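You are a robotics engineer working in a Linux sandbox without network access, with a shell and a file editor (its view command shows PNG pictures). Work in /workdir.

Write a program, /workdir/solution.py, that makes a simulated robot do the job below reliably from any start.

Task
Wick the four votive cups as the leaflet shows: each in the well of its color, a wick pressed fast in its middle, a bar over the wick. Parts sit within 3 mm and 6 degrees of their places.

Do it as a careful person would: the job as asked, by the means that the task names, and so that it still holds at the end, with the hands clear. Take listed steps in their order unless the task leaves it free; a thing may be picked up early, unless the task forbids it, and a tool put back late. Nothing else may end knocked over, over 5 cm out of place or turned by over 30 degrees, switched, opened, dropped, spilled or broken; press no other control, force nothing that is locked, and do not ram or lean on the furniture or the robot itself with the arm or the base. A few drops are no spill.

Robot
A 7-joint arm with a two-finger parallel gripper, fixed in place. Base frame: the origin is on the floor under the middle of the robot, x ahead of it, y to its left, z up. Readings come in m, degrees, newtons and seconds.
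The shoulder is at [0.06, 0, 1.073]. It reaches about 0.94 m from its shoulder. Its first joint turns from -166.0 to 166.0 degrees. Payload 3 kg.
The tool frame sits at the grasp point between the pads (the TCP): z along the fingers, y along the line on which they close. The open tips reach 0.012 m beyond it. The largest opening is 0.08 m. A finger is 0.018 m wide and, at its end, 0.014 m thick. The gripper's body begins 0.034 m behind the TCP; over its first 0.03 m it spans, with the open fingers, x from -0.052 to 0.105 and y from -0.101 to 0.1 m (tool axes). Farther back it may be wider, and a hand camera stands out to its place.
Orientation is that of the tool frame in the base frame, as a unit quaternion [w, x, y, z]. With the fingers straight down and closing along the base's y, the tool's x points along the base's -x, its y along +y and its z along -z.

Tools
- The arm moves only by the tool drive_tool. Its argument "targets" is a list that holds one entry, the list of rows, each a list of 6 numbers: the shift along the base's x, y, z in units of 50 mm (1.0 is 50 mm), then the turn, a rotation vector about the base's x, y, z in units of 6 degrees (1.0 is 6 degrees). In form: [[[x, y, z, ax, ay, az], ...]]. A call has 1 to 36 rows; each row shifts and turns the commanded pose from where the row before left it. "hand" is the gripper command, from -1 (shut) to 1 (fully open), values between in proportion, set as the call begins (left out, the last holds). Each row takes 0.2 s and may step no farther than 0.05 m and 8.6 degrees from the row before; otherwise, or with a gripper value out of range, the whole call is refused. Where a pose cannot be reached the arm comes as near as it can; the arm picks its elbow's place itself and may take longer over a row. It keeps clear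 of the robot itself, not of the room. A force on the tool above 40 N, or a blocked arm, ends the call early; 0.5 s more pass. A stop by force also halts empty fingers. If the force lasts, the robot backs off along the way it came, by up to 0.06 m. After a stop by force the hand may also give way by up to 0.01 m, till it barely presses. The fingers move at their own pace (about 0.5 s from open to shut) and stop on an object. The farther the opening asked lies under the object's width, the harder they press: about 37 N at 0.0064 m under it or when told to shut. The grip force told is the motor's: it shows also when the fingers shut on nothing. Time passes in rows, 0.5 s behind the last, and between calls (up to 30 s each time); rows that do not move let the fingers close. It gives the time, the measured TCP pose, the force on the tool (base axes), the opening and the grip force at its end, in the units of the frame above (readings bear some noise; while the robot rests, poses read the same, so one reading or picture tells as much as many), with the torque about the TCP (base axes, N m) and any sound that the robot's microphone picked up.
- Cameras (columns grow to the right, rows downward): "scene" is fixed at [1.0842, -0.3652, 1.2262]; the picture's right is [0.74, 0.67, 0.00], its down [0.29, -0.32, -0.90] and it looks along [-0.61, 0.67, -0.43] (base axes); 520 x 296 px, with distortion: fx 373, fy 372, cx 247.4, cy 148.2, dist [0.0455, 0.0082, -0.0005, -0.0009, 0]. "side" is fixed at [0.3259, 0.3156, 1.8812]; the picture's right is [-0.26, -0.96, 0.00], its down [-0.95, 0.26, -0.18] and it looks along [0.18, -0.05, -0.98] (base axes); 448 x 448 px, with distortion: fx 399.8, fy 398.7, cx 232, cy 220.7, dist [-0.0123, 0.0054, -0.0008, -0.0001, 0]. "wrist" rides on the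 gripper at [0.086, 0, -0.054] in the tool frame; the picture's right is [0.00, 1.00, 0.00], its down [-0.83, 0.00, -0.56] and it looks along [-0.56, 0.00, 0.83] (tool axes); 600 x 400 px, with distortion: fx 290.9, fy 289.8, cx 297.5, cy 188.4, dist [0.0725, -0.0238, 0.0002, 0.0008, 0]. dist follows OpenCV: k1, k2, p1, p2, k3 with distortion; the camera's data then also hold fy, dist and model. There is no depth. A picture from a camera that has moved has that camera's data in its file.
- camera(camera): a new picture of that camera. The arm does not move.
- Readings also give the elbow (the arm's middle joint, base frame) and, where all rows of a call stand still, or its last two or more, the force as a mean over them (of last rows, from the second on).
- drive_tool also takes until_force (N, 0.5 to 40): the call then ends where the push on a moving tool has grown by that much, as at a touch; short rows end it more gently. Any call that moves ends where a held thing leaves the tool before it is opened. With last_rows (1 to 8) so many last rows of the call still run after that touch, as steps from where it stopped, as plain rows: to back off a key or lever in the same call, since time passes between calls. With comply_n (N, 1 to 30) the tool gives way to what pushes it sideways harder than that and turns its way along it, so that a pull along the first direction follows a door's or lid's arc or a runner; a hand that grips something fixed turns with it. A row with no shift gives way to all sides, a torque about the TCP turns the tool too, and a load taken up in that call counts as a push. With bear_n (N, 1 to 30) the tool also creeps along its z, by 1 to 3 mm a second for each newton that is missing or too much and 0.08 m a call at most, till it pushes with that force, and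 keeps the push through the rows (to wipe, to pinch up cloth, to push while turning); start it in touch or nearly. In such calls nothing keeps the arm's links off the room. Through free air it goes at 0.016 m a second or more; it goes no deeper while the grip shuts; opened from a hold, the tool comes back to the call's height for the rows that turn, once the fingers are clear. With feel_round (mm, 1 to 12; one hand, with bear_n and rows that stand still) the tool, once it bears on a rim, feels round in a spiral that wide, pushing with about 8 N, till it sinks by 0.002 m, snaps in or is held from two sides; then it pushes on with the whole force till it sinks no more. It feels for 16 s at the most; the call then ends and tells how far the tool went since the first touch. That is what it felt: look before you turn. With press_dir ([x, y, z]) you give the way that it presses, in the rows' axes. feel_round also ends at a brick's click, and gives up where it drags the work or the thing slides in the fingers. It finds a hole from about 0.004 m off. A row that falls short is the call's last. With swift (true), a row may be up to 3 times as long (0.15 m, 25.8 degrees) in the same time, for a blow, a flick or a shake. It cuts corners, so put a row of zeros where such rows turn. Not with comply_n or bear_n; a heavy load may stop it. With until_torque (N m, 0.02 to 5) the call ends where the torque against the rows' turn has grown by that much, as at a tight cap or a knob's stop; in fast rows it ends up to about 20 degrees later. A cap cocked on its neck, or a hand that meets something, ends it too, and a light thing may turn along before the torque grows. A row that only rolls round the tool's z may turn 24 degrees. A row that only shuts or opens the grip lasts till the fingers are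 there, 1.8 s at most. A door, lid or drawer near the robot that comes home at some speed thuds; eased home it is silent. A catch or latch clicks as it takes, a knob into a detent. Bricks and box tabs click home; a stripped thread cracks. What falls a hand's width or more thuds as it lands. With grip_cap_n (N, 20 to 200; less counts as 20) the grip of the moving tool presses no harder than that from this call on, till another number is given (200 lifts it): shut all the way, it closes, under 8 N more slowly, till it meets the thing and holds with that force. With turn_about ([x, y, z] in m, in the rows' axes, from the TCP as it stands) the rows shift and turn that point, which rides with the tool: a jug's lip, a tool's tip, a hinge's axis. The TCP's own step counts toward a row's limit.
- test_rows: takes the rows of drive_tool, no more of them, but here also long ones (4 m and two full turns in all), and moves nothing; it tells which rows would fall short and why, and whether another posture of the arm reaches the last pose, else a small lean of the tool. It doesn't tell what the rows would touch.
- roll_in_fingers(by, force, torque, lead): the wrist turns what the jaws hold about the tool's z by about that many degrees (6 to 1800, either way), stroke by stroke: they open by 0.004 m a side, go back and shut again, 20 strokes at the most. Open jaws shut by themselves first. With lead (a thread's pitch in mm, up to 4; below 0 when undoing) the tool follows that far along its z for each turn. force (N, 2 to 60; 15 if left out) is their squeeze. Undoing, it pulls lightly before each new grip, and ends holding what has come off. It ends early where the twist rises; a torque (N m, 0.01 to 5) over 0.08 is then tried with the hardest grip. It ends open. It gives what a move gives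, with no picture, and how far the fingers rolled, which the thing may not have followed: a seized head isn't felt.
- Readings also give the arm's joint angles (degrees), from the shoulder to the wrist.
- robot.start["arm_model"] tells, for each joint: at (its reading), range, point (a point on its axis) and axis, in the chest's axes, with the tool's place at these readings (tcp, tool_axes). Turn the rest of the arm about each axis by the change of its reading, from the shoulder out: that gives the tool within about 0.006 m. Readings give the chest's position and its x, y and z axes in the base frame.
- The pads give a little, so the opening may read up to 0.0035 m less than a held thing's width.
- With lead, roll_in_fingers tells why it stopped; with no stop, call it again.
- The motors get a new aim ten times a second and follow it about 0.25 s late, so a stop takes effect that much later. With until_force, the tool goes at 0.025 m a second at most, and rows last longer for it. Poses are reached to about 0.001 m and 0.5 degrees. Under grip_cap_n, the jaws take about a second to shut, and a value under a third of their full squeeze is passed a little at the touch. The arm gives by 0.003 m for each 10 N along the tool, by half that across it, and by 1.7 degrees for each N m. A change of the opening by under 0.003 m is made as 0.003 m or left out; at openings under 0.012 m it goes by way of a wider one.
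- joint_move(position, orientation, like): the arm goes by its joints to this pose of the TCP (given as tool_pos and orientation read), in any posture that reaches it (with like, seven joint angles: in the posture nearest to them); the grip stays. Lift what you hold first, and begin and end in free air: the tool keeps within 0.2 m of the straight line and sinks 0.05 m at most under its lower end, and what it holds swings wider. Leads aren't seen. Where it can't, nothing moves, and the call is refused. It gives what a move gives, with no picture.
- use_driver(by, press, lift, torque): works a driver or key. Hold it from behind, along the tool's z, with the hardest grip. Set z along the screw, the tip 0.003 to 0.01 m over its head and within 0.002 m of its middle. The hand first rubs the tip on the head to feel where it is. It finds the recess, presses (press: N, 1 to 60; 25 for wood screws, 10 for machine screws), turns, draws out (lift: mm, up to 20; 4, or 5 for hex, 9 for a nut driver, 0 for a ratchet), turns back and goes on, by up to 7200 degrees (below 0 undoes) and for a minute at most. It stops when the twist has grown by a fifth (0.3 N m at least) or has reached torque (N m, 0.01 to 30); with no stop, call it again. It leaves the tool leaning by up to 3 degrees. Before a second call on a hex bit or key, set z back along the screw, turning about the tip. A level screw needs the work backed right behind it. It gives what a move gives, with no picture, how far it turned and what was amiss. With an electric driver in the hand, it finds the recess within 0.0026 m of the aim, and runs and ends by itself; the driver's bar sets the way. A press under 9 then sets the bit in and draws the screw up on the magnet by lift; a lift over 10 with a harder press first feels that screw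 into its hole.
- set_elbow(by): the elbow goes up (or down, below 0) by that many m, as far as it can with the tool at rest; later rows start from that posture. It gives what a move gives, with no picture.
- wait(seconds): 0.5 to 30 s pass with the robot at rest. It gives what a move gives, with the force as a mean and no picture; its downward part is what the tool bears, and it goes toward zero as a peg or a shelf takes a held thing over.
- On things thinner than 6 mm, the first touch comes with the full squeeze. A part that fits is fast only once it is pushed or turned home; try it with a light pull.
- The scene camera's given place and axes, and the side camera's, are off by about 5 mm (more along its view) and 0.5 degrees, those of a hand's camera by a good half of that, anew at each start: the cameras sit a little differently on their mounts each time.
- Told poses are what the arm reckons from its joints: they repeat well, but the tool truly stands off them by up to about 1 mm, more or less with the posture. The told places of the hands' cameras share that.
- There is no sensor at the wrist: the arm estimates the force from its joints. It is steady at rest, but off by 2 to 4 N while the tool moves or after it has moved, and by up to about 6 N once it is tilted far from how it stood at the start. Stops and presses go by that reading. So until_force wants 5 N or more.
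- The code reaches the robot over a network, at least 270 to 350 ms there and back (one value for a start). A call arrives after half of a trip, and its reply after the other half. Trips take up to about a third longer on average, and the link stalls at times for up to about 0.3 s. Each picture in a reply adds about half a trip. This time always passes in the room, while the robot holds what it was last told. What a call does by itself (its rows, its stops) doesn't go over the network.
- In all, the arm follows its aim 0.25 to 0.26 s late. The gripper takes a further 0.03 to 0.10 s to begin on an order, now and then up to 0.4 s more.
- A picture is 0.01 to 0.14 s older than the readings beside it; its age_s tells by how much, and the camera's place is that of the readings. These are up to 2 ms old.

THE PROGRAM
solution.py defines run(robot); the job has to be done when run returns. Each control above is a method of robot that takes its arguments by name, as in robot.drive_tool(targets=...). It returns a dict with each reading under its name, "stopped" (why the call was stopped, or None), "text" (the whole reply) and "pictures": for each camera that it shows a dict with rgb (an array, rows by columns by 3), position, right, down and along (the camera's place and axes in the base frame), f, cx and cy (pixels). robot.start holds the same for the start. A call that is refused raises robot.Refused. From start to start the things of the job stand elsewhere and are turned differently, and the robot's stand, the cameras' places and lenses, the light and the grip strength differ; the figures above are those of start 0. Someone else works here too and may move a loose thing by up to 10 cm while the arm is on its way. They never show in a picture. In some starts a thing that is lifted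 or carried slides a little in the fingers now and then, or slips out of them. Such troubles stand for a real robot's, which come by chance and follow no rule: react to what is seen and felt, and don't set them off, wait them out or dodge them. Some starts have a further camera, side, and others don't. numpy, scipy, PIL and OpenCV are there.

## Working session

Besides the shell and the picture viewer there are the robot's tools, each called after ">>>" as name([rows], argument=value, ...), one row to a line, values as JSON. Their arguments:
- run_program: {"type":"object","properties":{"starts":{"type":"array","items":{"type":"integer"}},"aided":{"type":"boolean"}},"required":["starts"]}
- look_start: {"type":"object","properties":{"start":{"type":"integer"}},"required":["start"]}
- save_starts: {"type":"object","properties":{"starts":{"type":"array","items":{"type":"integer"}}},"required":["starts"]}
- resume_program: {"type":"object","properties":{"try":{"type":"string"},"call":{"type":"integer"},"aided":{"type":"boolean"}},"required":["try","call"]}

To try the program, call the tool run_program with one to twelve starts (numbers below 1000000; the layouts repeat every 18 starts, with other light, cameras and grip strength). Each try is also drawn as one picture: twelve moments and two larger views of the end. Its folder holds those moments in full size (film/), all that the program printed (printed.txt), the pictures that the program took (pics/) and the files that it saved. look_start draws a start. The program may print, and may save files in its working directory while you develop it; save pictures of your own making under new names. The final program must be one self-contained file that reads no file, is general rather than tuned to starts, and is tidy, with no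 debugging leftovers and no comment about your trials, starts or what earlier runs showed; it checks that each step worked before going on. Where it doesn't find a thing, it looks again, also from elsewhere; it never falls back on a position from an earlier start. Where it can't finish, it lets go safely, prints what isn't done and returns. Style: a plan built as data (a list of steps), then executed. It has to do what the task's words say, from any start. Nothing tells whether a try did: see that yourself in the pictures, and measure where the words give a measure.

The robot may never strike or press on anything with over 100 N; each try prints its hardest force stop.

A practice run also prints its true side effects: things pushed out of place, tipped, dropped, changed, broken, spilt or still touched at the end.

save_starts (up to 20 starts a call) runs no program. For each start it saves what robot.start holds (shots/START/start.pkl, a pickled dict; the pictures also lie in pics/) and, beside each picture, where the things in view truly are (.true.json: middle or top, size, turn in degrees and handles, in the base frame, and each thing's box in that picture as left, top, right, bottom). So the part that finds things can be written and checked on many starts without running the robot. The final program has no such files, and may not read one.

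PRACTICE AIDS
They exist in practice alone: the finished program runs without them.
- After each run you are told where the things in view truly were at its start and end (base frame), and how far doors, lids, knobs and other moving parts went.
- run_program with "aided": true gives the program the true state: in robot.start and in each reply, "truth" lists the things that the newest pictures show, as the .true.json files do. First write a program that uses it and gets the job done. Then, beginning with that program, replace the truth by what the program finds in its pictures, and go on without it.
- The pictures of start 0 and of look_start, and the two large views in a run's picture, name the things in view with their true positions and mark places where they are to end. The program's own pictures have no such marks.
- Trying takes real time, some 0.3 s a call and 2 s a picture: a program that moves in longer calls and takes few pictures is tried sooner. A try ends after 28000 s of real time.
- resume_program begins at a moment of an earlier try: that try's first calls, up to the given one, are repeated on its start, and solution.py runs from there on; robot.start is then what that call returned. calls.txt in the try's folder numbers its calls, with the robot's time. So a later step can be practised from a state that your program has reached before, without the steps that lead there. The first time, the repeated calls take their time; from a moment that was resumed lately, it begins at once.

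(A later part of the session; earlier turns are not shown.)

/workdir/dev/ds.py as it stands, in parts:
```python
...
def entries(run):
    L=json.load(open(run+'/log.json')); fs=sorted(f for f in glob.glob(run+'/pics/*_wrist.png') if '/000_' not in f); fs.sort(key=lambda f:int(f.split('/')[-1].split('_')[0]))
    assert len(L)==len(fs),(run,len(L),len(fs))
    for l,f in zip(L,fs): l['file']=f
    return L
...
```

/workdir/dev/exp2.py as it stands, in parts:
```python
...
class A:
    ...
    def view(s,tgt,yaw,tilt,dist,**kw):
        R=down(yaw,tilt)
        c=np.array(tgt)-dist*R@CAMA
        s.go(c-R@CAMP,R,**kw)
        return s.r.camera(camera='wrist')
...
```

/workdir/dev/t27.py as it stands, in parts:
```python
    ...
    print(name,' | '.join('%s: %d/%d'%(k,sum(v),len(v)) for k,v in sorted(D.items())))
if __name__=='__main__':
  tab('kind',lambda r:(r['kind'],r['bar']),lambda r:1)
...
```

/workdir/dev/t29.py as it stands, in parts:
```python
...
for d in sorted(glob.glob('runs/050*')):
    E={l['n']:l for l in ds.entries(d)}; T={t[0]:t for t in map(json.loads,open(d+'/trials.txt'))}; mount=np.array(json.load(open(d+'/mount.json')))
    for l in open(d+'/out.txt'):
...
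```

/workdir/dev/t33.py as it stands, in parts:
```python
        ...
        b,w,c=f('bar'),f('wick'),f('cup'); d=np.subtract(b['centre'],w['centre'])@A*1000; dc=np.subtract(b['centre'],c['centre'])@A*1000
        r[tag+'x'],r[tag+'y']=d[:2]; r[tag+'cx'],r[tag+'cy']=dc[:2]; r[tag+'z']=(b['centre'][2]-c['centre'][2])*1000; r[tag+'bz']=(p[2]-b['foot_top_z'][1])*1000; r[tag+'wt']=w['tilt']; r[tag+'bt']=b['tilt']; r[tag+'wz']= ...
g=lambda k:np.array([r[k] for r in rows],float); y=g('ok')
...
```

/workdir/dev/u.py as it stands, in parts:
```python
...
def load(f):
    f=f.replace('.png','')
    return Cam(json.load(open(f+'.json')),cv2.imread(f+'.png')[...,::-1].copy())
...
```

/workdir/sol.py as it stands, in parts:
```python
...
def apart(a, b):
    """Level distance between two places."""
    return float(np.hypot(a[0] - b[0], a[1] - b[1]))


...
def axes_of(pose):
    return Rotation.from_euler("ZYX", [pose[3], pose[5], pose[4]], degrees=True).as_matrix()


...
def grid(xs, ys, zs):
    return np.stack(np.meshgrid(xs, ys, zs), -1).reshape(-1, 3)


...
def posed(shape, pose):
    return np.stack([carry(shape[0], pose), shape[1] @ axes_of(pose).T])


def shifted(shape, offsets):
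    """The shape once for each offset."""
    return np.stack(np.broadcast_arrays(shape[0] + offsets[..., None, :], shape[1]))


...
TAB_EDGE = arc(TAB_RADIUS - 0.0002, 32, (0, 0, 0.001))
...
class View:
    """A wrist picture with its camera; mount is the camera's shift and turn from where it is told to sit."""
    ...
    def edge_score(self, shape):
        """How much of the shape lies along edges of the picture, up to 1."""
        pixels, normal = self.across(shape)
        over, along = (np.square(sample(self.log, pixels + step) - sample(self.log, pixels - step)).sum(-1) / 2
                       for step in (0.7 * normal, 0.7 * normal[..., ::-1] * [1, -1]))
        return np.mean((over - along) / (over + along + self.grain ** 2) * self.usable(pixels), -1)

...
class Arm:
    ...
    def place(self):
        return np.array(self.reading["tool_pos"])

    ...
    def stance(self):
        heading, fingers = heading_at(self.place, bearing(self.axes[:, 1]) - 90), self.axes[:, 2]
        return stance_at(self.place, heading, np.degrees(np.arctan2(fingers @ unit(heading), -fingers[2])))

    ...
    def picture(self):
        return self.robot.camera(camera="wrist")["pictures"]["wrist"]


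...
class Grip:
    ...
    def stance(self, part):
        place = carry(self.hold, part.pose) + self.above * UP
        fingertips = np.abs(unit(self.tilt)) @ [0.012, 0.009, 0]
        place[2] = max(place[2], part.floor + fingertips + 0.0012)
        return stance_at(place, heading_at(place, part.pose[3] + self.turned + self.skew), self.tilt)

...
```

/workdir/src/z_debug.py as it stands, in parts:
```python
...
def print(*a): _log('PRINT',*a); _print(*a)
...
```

```bash
cd /workdir && cat > dev/t39.py <<'EOF'
import glob,json,sys,numpy as np,time
sys.path[:0]=['.','dev']
from sol import *; import ds
from multiprocessing import Pool
def swing(view,stance,lengths):
    swings=np.arange(-36,37,1.0); sc=[]
    for s in swings:
        pose=np.r_[stance[:4],0,s]
        sc.append(view.edge_score(shifted(posed(TAB_EDGE,pose),grid(0,[-0.0007,0,0.0007],-lengths)@axes_of(pose).T)).max())
    sc=np.array(sc); i=sc.argmax(); return swings[i],sc[i],sc[np.abs(swings-swings[i])>8].max()
def one(d):
    mount=np.array(json.load(open(d+'/mount.json'))); R=[]; last=None
    for e in ds.entries(d):
        if e['opening']<0.004 and abs(e['tool_pos'][2]-0.889)<0.003 and e['tool_pos']!=last:
            last=e['tool_pos']; v=View(ds.picture(e['file']),mount,e['opening']); a=Arm.__new__(Arm); a.reading=e; s=a.stance
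            t=min((t for t in e['truth'] if 'wick' in t['name']),key=lambda t:apart(t['centre'],s),default=None)
            if not t or t['centre'][2]<0.83: continue
            t0=time.time(); r=swing(v,s,np.arange(0.065,0.0721,0.0007))
            R.append([int(d[-3:]),e['n'],t['tilt'],*r,(s[2]-t['foot_top_z'][0])*1000,time.time()-t0])
    return R
if __name__=='__main__':
    R=np.array(sum(Pool(2).map(one,sorted(glob.glob('runs/05[014]_*')+glob.glob('runs/04[23]_*'))),[])); np.set_printoptions(precision=2,suppress=True,linewidth=200,threshold=100000)
    print(len(R)); n=R[R[:,2]<3]; print(np.percentile(n,[0,1,5,50,95,99,100],axis=0)); print(R[(R[:,2]>=3)|(np.abs(R[:,3])>3.5)][:40])
EOF
time python3 dev/t39.py
```

```text
328
[[108.   105.     0.    -4.     0.49   0.2   65.2    0.02]
 [108.25 110.     0.    -4.     0.54   0.26  65.73   0.03]
 [111.   115.     0.    -3.     0.64   0.31  66.4    0.03]
 [148.   206.5    0.    -2.     0.83   0.47  67.75   0.03]
 [163.75 326.75   1.     3.     0.93   0.67  70.1    0.03]
 [165.   387.     2.     4.     0.95   0.75  70.55   0.03]
 [165.   404.     2.     5.     0.95   0.8   72.2    0.04]]
[[117.   251.     1.    -4.     0.62   0.55  69.7    0.03]
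 [118.   114.     1.    -4.     0.68   0.34  65.2    0.03]
 [142.   131.     1.    -4.     0.69   0.5   66.4    0.03]
 [148.   257.     0.     4.     0.8    0.35  70.2    0.03]
 [148.   260.     0.     4.     0.8    0.27  70.2    0.03]
 [157.   291.    16.    16.     0.85   0.31  69.4    0.03]
 [157.   294.    18.    19.     0.79   0.39  67.1    0.03]
 [163.   296.     0.    -4.     0.79   0.62  66.     0.03]
 [163.   299.     0.    -4.     0.8    0.62  65.7    0.03]
 [163.   401.     0.    -4.     0.85   0.64  66.6    0.03]
 [163.   404.     0.    -4.     0.86   0.62  66.6    0.03]
 [165.   163.     0.     4.     0.88   0.59  69.3    0.03]
 [146.   120.     0.    -4.     0.58   0.39  67.     0.03]
 [149.   167.     0.    -4.     0.83   0.39  66.2    0.03]
 [149.   253.     1.     5.     0.85   0.5   70.4    0.02]
 [150.   222.     0.     5.     0.93   0.38  71.5    0.03]
 [153.   125.     1.     4.     0.88   0.37  69.6    0.03]
 [153.   128.     1.     4.     0.85   0.4   69.5    0.03]]
real	0m10.424s
user	0m18.389s
sys	0m1.128s
```

```bash
cd /workdir && wc -l src/*.py && cat src/b_job.py | sed -n 1,520p
```

```text
  628 src/a_vision.py
 1028 src/b_job.py
   83 src/z_debug.py
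 1739 total


# ------------------------------------------------------------------------------------------------------------- the arm

CRUISE = 0.925
UPPER_ARM, FOREARM, FOREARM_KINK, FULL_STRETCH = 0.3266, 0.3928, 12, 0.712
WRIST_TURN, LEAST_BEND, WRIST_RADIUS = (-105, 195), 2, 0.065


class Setback(Exception):
    """A step went wrong, in a way that another attempt may mend."""


def stance_at(place, heading, tilt=0.0):
    """Where and how the hand stands: x, y, z, the way that its camera side faces away from, its fingers' tilt."""
    return np.array([place[0], place[1], place[2], heading, tilt])


def tool_axes(stance):
    return turn([0, 0, stance[3]]) @ turn([0, -stance[4], 0]) @ np.diag([-1.0, 1, -1])


def backed_off(stance, distance):
    return stance_at(stance[:3] - distance * tool_axes(stance)[:, 2], *stance[3:])


def raised(stance, z):
    return stance_at([*stance[:2], max(z, stance[2])], *stance[3:])


def azimuth(place):
    return bearing(place[:3] - SHOULDER)


def around(radius, angle, z):
    return level(SHOULDER) + radius * unit(angle) + z * UP


def heading_at(place, heading):
    """The heading, counted the way round that the wrist can turn at this place."""
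    return wrap(heading, azimuth(place) + np.mean(WRIST_TURN))


def wrist_of(stance):
    """The middle of the arm's wrist, and that of the forearm's cheek beside it."""
    fingers = tool_axes(stance)[:, 2]
    root = stance[:3] - 0.21 * fingers
    aside = np.cross(root - SHOULDER, fingers)
    aside /= np.linalg.norm(aside)
    return root - 0.088 * np.cross(fingers, aside) + np.outer([0, 0.07], aside)


def reachable(stance):
    """Whether the arm gets there with its elbow up and its wrist bent the usual way."""
    wrist = wrist_of(stance)[0] - SHOULDER
    stretch = np.linalg.norm(wrist)
    if not (0.25 < stretch < FULL_STRETCH and WRIST_TURN[0] <= stance[3] - azimuth(stance) <= WRIST_TURN[1]):
        return False
    at_wrist = np.arccos((stretch ** 2 + FOREARM ** 2 - UPPER_ARM ** 2) / (2 * FOREARM * stretch))
    dip = np.degrees(at_wrist - np.arcsin(wrist[2] / stretch)) + FOREARM_KINK
    ahead, aside = stance[4] * unit(stance[3] - bearing(wrist))[:2]
    return 90 - dip - ahead + 0.4 * abs(aside) > LEAST_BEND


def sweep(start, goal, step=0.045):
    """Stances from start to goal, swinging round the robot."""
    ends = np.array([[apart(s, SHOULDER), azimuth(s), *s[2:]] for s in (start, goal)])
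    change = ends[1] - ends[0]
    length = np.linalg.norm([change[0], np.radians(change[1]) * ends[:, 0].max(), change[2]])
    count = int(max(length / step, np.hypot(*change[3:]) / 7)) + 1
    return [stance_at(around(*values[:3]), *values[3:]) for values in np.linspace(*ends, count + 1)[1:]]


def hand_boxes(opening):
    """Middles and half sizes of boxes that enclose the hand, and its fingers unless the opening is None."""
    boxes = [[(-0.052, -0.101, -0.064), (0.105, 0.101, -0.034)],
             [(-0.06, -0.101, -0.13), (0.11, 0.101, -0.064)],
             [(-0.07, -0.07, -0.27), (0.07, 0.07, -0.13)]]
    for side in () if opening is None else (-1, 1):
        gap = side * opening / 2
        boxes += [[(-0.009, gap, -0.007), (0.009, gap + side * 0.014, 0.012)],
                  [(-0.013, gap, -0.034), (0.013, gap + side * 0.026, -0.007)]]
    boxes = np.array(boxes)
    return boxes.mean(1), np.abs(boxes[:, 1] - boxes[:, 0]) / 2


def headroom(stance):
    """The gap between the hand's body and the table."""
    upward, (middles, halves) = tool_axes(stance)[2], hand_boxes(None)
    return stance[2] + (middles @ upward - halves @ np.abs(upward)).min() - TABLE


def clearance(stance, opening, points):
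    """The least gap that the hand and the wrist leave to the points and to the table."""
    wrist, (middles, halves) = wrist_of(stance), hand_boxes(opening)
    local = (points - stance[:3]) @ tool_axes(stance)
    to_hand = np.linalg.norm(np.maximum(np.abs(local[:, None] - middles) - halves, 0), axis=-1)
    to_wrist = np.r_[np.linalg.norm(points[:, None] - wrist, axis=-1).ravel(), wrist[:, 2] - TABLE]
    return float(min(to_hand.min(initial=1.0), to_wrist.min() - WRIST_RADIUS, headroom(stance)))


def least_height(stance, opening, load, points):
    """How high an upright hand has to be here to pass over the points, with its load given in the tool's frame."""
    middles, halves = hand_boxes(opening)
    lows, highs = np.r_[middles - halves, [load.min(0)]], np.r_[middles + halves, [load.max(0)]]
    local = ((points - stance[:3]) @ tool_axes(stance))[:, None, :2]
    under = np.all((local > lows[:, :2] - 0.025) & (local < highs[:, :2] + 0.025), axis=-1)
    return (np.where(under, points[:, 2:], PLATE_TOP).max(0) + highs[:, 2]).max() + 0.02


def facing(place, distance, heading, tilt):
    """The stance from which the camera looks straight at the place."""
    back = tool_axes([0, 0, 0, heading, tilt]) @ (CAMERA_PLACE + distance * CAMERA_AXES[:, 2])
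    return stance_at(place[:3] - back, heading, tilt)


def alike(a, b):
    return apart(a, b) < 0.11 and abs(a[3] - b[3]) < 20 and abs(a[4] - b[4]) < 9


class Arm:
    def __init__(self, robot):
        self.robot, self.reading = robot, robot.start

    @property
    def place(self):
        return np.array(self.reading["tool_pos"])

    @property
    def axes(self):
        return Rotation.from_quat(np.roll(self.reading["orientation"], -1)).as_matrix()

    @property
    def stance(self):
        heading, fingers = heading_at(self.place, bearing(self.axes[:, 1]) - 90), self.axes[:, 2]
        return stance_at(self.place, heading, np.degrees(np.arctan2(fingers @ unit(heading), -fingers[2])))

    @property
    def opening(self):
        return self.reading["opening"]

    @property
    def push(self):
        return self.reading["force"][2]

    def drive(self, moves, rest=1, opening=None, **options):
        """Run moves (shift, turn), then rest for some rows. Tells whether all of them ran."""
        rows = []
        for shift, twist in moves:
            count = int(max(np.linalg.norm(shift) / 0.049, np.linalg.norm(twist) / 8.5)) + 1
            rows += [(np.r_[shift / 0.05, twist / 6] / count).tolist()] * count
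        rows += [[0.0] * 6] * rest
        if opening is not None:
            options["hand"] = float(opening / 0.04 - 1)
        for first in range(0, len(rows), 36):
            self.reading = self.robot.drive_tool(targets=[rows[first:first + 36]], **options)
            if self.reading["stopped"]:
                return False
        return True

    def follow(self, stances, opening=None):
        """Go through the stances in free air. Tells whether the last one was reached."""
        places = [self.place] + [stance[:3] for stance in stances]
        axes = [self.axes] + [tool_axes(stance) for stance in stances]
        twists = [Rotation.from_matrix(b @ a.T).as_rotvec(degrees=True) for a, b in zip(axes, axes[1:])]
        self.drive(zip(np.diff(places, axis=0), twists), opening=opening)
        askew = np.degrees(Rotation.from_matrix(axes[-1] @ self.axes.T).magnitude())
        return np.linalg.norm(places[-1] - self.place) < 0.004 and askew < 2

    def shift(self, by, step=0.01, **options):
        count = int(np.linalg.norm(by) / step) + 1
        return self.drive([(by / count, np.zeros(3))] * count, **options)

    def ease(self, by):
        """Shift slowly and stop at a touch. Tells whether the way was free."""
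        return self.shift(by, 0.003, until_force=6)

    def creep(self, millimetres):
        """Go up, or down below 0, a millimetre at a time. Gives by how much the hand's push has grown."""
        push = self.push
        self.drive([(np.sign(millimetres) * 0.001 * UP, np.zeros(3))] * abs(millimetres), rest=2)
        return self.push - push

    def rise(self, z):
        if self.place[2] < z - 0.002:
            self.shift((z - self.place[2]) * UP, 0.02)

    def grip(self, opening, force=200):
        self.drive([], rest=3 if force == 200 else 7, opening=opening, grip_cap_n=force)

    def feel_in(self, force, radius):
        self.drive([], rest=2, bear_n=force, feel_round=radius)

    @property
    def contorted(self):
        joints = self.reading["joint angles"]
        return abs(joints[2]) > 70 or abs(joints[4]) > 120

    def regroup(self):
        """Go up and, if the joints find a way, into the plain posture."""
        self.rise(1.0)
        for radius, z, swing in ((0.5, 1.05, 0), (0.45, 1.15, 0), (0.55, 1.1, -15), (0.55, 1.1, 15), (0.4, 1.05, -30)):
            angle = float(np.clip(azimuth(self.place), -120, 120)) + swing
            stance = stance_at(around(radius, angle, z), angle)
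            orientation = np.roll(Rotation.from_matrix(tool_axes(stance)).as_quat(), 1)
            with contextlib.suppress(self.robot.Refused):
                self.reading = self.robot.joint_move(position=stance[:3].tolist(), orientation=orientation.tolist(),
                                                     like=[angle, 0, 0, 120, 0, 60, 0])
                return

    def picture(self):
        return self.robot.camera(camera="wrist")["pictures"]["wrist"]


# ------------------------------------------------------------------------------------------------------ taking a thing

GRIP_HEIGHT = {"cup": -0.012, "wick": 0.067, "bar": 0.0055}
LOOK_DISTANCE, LAST_LOOK_DISTANCE = 0.1, 0.035
LEAST_GAP, EASY_GAP = 0.004, 0.014
# Where the fingers may hold a fallen part, and how far short of its next rest it may be let go.
HOLDS = {"cup": [(0, 0.003, -0.016)], "wick": [(0, 0, 0.045), (0, 0, 0.058)],
         "bar": [(0, 0.008, -0.001), (0, 0.013, -0.001)], "upturned bar": [(0, 0.004, -0.016)]}
MOST_SHORT = {"cup": 24, "wick": 16, "bar": 24}
JAWS = {"cup": (0.076, 2 * CUP_RADIUS), "wick": (0.026, WICK_WIDTH), "bar": (0.08, BAR_LENGTH)}


@dataclass
class Grip:
    """A way to take a part, at the point hold of its own frame.

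    An apt grip gets the job on: an upright part can be placed with it, a fallen one be righted by tipping the hand.
    With any other grip the part is first set down where it lies handier. A skew grip turns a bar as it closes.
    """
    turned: float
    tilt: float
    hold: tuple
    opening: float
    width: float
    cost: float
    apt: bool = False
    tipping: float = 0
    skew: float = 0
    above: float = 0

    def stance(self, part):
        place = carry(self.hold, part.pose) + self.above * UP
        fingertips = np.abs(unit(self.tilt)) @ [0.012, 0.009, 0]
        place[2] = max(place[2], part.floor + fingertips + 0.0012)
        return stance_at(place, heading_at(place, part.pose[3] + self.turned + self.skew), self.tilt)

    def release(self, part, spot, yaw):
        """The stance in which the part touches the table at the spot, and the part as it then comes to rest."""
        tipped = Part(part.kind, resting(part.kind, spot, TABLE, yaw, part.pose[4] - abs(self.tipping), part.pose[5]))
        lean = min(RESTING_LEANS[part.kind], key=lambda lean: abs(lean - tipped.pose[4]))
        place = carry((self.stance(part)[:3] - part.pose[:3]) @ axes_of(part.pose), tipped.pose)
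        return (stance_at(place, heading_at(place, yaw + self.turned), self.tilt + self.tipping),
                Part(part.kind, resting(part.kind, spot, TABLE, yaw, lean), 0.9, part.colour, doubtful=not part.standing))


def upright_grips(kind):
    height = GRIP_HEIGHT[kind]
    if kind == "bar":
        tilts = (0, -10, 10, -20, 18, -25, 24, -30, -38, -44)
        grips = [Grip(side, tilt, (along, 0, height), 0.034 + 1.2e-5 * skew ** 2, BAR_WIDTH,
                      abs(tilt) + 1.5 * abs(skew) + 800 * abs(along), not (skew or tilt or along), skew=skew)
                 for side in (0, 180) for skew in (0, -10, 10, -20, 20, -30, 30, -40, 40, -50, 50) for tilt in tilts
                 for along in (0, -0.012, 0.012, -0.024, 0.024)]
        return grips + [Grip(side, tilt, (0, 0, height), *JAWS[kind], 45 + abs(tilt))
                        for side in (90, 270) for tilt in tilts]
    tilts = (0, 10, -10, 20, -20, 30, -30) + (38, -38, 45, -45) * (kind == "wick")
    return [Grip(turned, tilt, (0, 0, height), *JAWS[kind], abs(tilt), tilt == 0)
            for turned in range(0, 360, 15) for tilt in tilts]


def righting_grips(kind, lean):
    """Grips that close along the axis about which the part has fallen over."""
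    part, grips = Part(kind, resting(kind, UP, TABLE, 0, lean)), []
    holds, needed = (HOLDS["upturned bar"], 90) if lean == 180 else (HOLDS[kind], lean)
    for (turned, way), tilt, hold in itertools.product(((90, -1), (270, 1)), range(-48, 31, 6), holds):
        for short in range(0, min(MOST_SHORT[kind] + 1, needed), 4):
            grip = Grip(turned, tilt, hold, *JAWS[kind], 0, True, way * (needed - short))
            drop = max(LEAST_GAP + 0.001 - headroom(grip.release(part, UP, 0)[0]), 0)
            grip.cost = 2 * short + 4000 * drop + 0.2 * abs(tilt + grip.tipping)
            if drop < 0.012:
                grips.append(grip)
    return grips


def moving_grips(kind):
    """Grips that only get a fallen part away from where it lies."""
    tilts, aboves = (0, 15, -15, 30, -30, 42, -42), (0, 0.004, 0.008)
    if kind == "bar":
        ways = [(turned, skew, (along, 0, MIDDLE[kind]), 0.04, BAR_WIDTH)
                for turned in (0, 180) for skew in (0, -20, 20) for along in (0, -0.012, 0.012, -0.024, 0.024)]
    else:
        ways = [(turned, skew, (0, 0, along), *JAWS[kind]) for turned in (90, 270) for skew in (0, -20, 20, -40, 40)
                for along in {"cup": (-0.016, -0.026), "wick": (0.045, 0.03, 0.058, 0.068)}[kind]]
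    return [Grip(turned, tilt, hold, opening, width, 150 + abs(tilt) + abs(skew) + 3000 * above, skew=skew, above=above)
            for (turned, skew, hold, opening, width), tilt, above in itertools.product(ways, tilts, aboves)]


@functools.cache
def grips_for(kind, lean, pitched):
    if pitched:
        return moving_grips(kind)
    return righting_grips(kind, lean) + moving_grips(kind) if lean else upright_grips(kind)


def way_gap(stance, opening, part, obstacles):
    """The hand's least gap to other things while it comes to this stance at the part, or leaves it."""
    way = [backed_off(stance, distance) for distance in (0, 0.03, 0.06, LOOK_DISTANCE)] + [raised(stance, stance[2] + 0.03)]
    if not all(map(reachable, way)) or clearance(stance, None, part.surface()) < LEAST_GAP:
        return 0.0
    near = obstacles[np.linalg.norm(obstacles - stance[:3], axis=1) < 0.42]
    return min(clearance(step, opening, near) for step in way)


def best_grip(part, obstacles, shunned=(), apt_only=False):
    """The handiest grip that keeps clear of the obstacles and is unlike the shunned stances, and its cost."""
    def effort(grip):
        heading = heading_at(part.pose, part.pose[3] + grip.turned + grip.skew)
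        return grip.cost + 30 * (not grip.apt) + abs(heading - azimuth(part.pose)) / 30

    best = (None, np.inf)
    grips = [grip for grip in grips_for(part.kind, part.lean, part.pitched) if grip.apt or not apt_only]
    for grip in sorted(grips, key=effort):
        if effort(grip) >= best[1]:
            break
        stance = grip.stance(part)
        gap = way_gap(stance, grip.opening, part, obstacles)
        cost = effort(grip) + 6000 * max(EASY_GAP - gap, 0) + 200 * max(0.03 - gap, 0)
        cost += 200 * sum(alike(stance, other) for other in shunned)
        if gap >= LEAST_GAP and cost < best[1]:
            best = grip, cost
    return best


# ------------------------------------------------------------------------------------------------------------- the job

STANDING = {"cup": [0.003, 0.003, 0.0005, 0, 0.3, 0.3],
            "wick": [0.003, 0.003, 0.0003, 0, 0.5, 0.5],
            "bar": [0.003, 0.003, 0.0003, 3, 0, 0],
            "plate": [0.003, 0.003, 0.0003, 1, 0, 0]}
FREE = [0.003, 0.003, 0.003, 3, 2, 2]
SEATED = {"cup": [0.003, 0.003, 0.001, 0, 1, 1], "bar": [0.003, 0.003, 0.001, 3, 1, 1]}
HELD = {"cup": ("held cup", [0.003, 0.003, 0.003, 0, 2, 2], (0.003, 0.001, 0.007), (0,)),
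        "wick": ("wick", [0.0007, 0.001, 0.005, 0, 0.5, 0.5], (0.001, 0.001, 0.012), (0,)),
        "bar": ("bar", FREE, (0.004, 0.001, 0.005), (0, -2.5, 2.5))}
GOOD_FIT = 0.4
RELEASE = {"cup": 0.066, "wick": 0.016, "bar": 0.023}
WICK_TIP = IN_PLACE["wick"] + WICK_HEIGHT
# The arm moves in steps of a millimetre, so it cannot always come nearer to an aim than the last of these.
NEAR_ENOUGH = np.array([0.45, 0.5, 0.5, 0.55, 0.6, 0.65, 0.7, 0.75, 0.9]) / 1000
PRESS_DEPTHS, PULL_HEIGHT, PINCH_HEIGHT = (1, 1, 2, 1, 1, 2), 4, 0.008


def twin_of(seen, parts):
    return next((part for part in parts if part.kind == seen.kind and apart(part.middle, seen.middle) < 0.014), None)


class Job:
    def __init__(self, robot):
        self.arm = Arm(robot)
        self.mount = np.zeros(6)
        self.plate = self.leaflet = None
        self.slots, self.loose, self.table_marks = {}, [], None
        self.placed, self.pressed = {colour: {} for colour in COLOURS}, set()
        self.held = self.held_grip = None
        self.mishap, self.dismissed, self.shunned = None, [], []

    # Knowing where things are

    def look(self):
        return View(self.arm.picture(), self.mount, self.arm.opening)

    def look_from(self, stance):
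        self.travel(stance)
        return self.look()

    def fixtures(self):
        """The plate, the leaflet and whatever is in place on the plate."""
        return [part for part in (self.plate, self.leaflet) if part] + \
               [part for parts in self.placed.values() for part in parts.values()]

    def obstacles(self, but=None):
        """Points on all known things but this part and what it rests on."""
        points = np.concatenate([part.surface() for part in self.fixtures() + self.loose
                                 if but is None or part is self.plate or apart(part.middle, but.middle) > 0.01])
        return points if but is None else points[points[:, 2] > but.floor + 0.001]

    def on_plate(self, place, margin=0.0):
        local = (place - self.plate.pose[:3]) @ axes_of(self.plate.pose)
        return bool(np.all(np.abs(local[:2]) < np.array([PLATE_LENGTH, PLATE_WIDTH]) / 2 + margin))

    def well(self, colour):
        return carry([self.slots[colour], WELL_ASIDE, 0], self.plate.pose)

    def still_loose(self, kind, colour=None):
        """How many parts of this kind should lie about."""
        unplaced = sum(kind not in self.placed[name] for name in ([colour] if colour else COLOURS))
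        return unplaced - bool(self.held and (self.held.kind, self.held.colour) == (kind, colour))

    def known(self, kind, colour=None):
        return [part for part in self.loose if (part.kind, part.colour) == (kind, colour)]

    def missing(self):
        wanted = [("cup", colour) for colour in COLOURS] + [("wick", None), ("bar", None)]
        return [key for key in wanted
                if sum(not part.misses and part.score > 0.75 for part in self.known(*key)) < self.still_loose(*key)]

    def take_stock(self, view):
        """Bring the list of parts that stand on the table up to date with what the view shows."""
        standing = [part for part in self.loose if part.standing]
        view = view.without(*[part.surface() for part in self.loose if not part.standing])
        off_plate = view.without(*[part.surface() for part in self.fixtures()])
        cups = [cup for cup in find_cups(view) if not self.on_plate(cup.middle, 0.02)]
        on_wood = off_plate.without(*[cup.surface() for cup in cups])
        sightings = cups + [part for part in find_wicks(view) + find_bars(view) if on_wood.shows(part.pose[:3])[0]]
        for part in standing:
            part.misses += bool((off_plate if part.kind == "cup" else on_wood).shows(part.surface()).all())
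        for seen in sightings:
            seen.seen_from = float(np.linalg.norm(seen.pose[:3] - view.place))
            seen.doubtful, twin = self.mishap is not None, twin_of(seen, self.loose)
            if not twin and not twin_of(seen, self.dismissed):
                self.loose.append(seen)
            elif twin in standing:
                if seen.seen_from < twin.seen_from or apart(twin.pose, seen.pose) > 0.005:
                    seen.pose[3] = wrap(seen.pose[3], twin.pose[3], 180)
                    twin.pose, twin.seen_from = seen.pose, seen.seen_from
                if seen.score > twin.score:
                    twin.score, twin.colour = seen.score, seen.colour
                twin.misses = 0
        for key in {(part.kind, part.colour) for part in self.loose}:
            surplus = sorted(self.known(*key), key=lambda part: (part.misses, -part.score))[self.still_loose(*key):]
            self.loose = [part for part in self.loose if not (part in surplus and part.misses)]

    def close_stances(self, place, distance):
        """Three stances round a place, from which it is seen at about that distance."""
        obstacles = self.obstacles()
        for more, tilt, twist in itertools.product((0, 0.04, 0.09), (-22, -10, 0, 15), (0, -45, 45, -90, 90)):
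            middle = facing(place, distance + more, azimuth(place) + twist, tilt)
            stances = [middle + np.r_[0.05 * unit(middle[3] + side), 0, 0] for side in (0, 120, 240)]
            if all(reachable(stance) and clearance(stance, 0.08, obstacles) > 0.025 for stance in stances):
                return stances
        return []

    def examine(self, part):
        """Look closely from three sides at a doubtful part. Note how it truly rests, or else dismiss it."""
        views = [self.look_from(stance) for stance in self.close_stances(part.middle, 0.24)]
        self.loose = [other for other in self.loose if other is not part]
        if views:
            strips = [seen for seen in find_strips(views[0], part.kind, part.colour) if apart(seen.middle, part.middle) < 0.03]
            floors = (TABLE, PLATE_TOP, SEATED_RIM)[:1 + self.on_plate(part.middle, 0.04) + self.on_plate(part.middle)]
            pose, quality = recognise(part.kind, views, [part] + strips[:1], floors)
            seen = Part(part.kind, pose, 0.9, part.colour)
            if quality > 0.55 and not twin_of(seen, self.fixtures()):
                self.loose = [other for other in self.loose if not twin_of(seen, [other])] + [seen]
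                return
        self.dismissed.append(part)

    def clear_doubts(self, key):
        for part in self.known(*key):
            if part.doubtful and part.score > 0.75 and part in self.loose:
                self.examine(part)

    def look_for_fallen(self, view, key, near):
        """Examine the likeliest places in the view at which such a part may have come to lie."""
        def promise(seen):
            return seen.score - apart(seen.middle, near) / (1.5 if seen.kind == "cup" else 0.6)

        sure = [part for part in self.fixtures() + self.loose if part.score > 0.75 and not part.misses]
        view = view.without(*[part.surface() for part in sure if part is not self.plate])
        strips = [seen for seen in find_strips(view, *key) if promise(seen) > 0.15 and not twin_of(seen, self.dismissed)]
        for seen in sorted(strips, key=promise, reverse=True)[:3]:
            if key in self.missing():
                self.examine(seen)

    def search(self, keys, near):
        """Look from more and more places, beginning near there, till none of these parts is missing."""
        angles = azimuth(self.plate.pose) + np.arange(-60, 61, 15)
        stances = [stance_at(around(radius, angle, z), angle, tilt) for angle in angles[np.abs(angles) < 135]
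                   for radius, z, tilt in ((0.52, 1.05, -22), (0.64, 1.0, -8))]
        stances = [stance for stance in stances if clearance(stance, 0.08, self.leaflet.surface()) > 0.04]
        stances.sort(key=lambda stance: apart(stance, near))
        if self.mishap is not None:
            stances = self.close_stances(pose_at(near, TABLE), 0.3)[:2] + stances
        for stance in stances:
            if not set(keys).intersection(self.missing()):
                return
            view = self.look_from(stance)
            self.take_stock(view)
            for key in keys if self.mishap is not None else ():
                self.clear_doubts(key)
                if key in self.missing():
                    self.look_for_fallen(view, key, near)
        self.mishap, self.dismissed = near if self.mishap is None else self.mishap, []

    def track_plate(self, view):
        """Measure the plate anew in this view, and move what stands on it along. Tells whether it was there."""
        view = view.without(*[part.surface() for parts in self.placed.values() for part in parts.values()])
        pose, quality = measure("plate", view, self.plate.pose, STANDING["plate"])
        if quality > 0.6:
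            self.move_plate(pose)
        return quality > 0.6

    def move_plate(self, pose):
        for parts in self.placed.values():
            for part in parts.values():
                part.pose[:2] = carry((part.pose[:3] - self.plate.pose[:3]) @ axes_of(self.plate.pose), pose)[:2]
                part.pose[3] += wrap(pose[3] - self.plate.pose[3])
        self.plate.pose = pose

    def find_plate_again(self):
        middle = azimuth(self.plate.pose)
        for angle in middle + np.array([0, -15, 15, -30, 30]):
            view = self.look_from(stance_at(around(0.56, angle, 1.06), angle, -22))
            pose, score = find_plate(view)
            if score > 0.3:
                self.move_plate(measure("plate", view, pose, STANDING["plate"])[0])
                return
```

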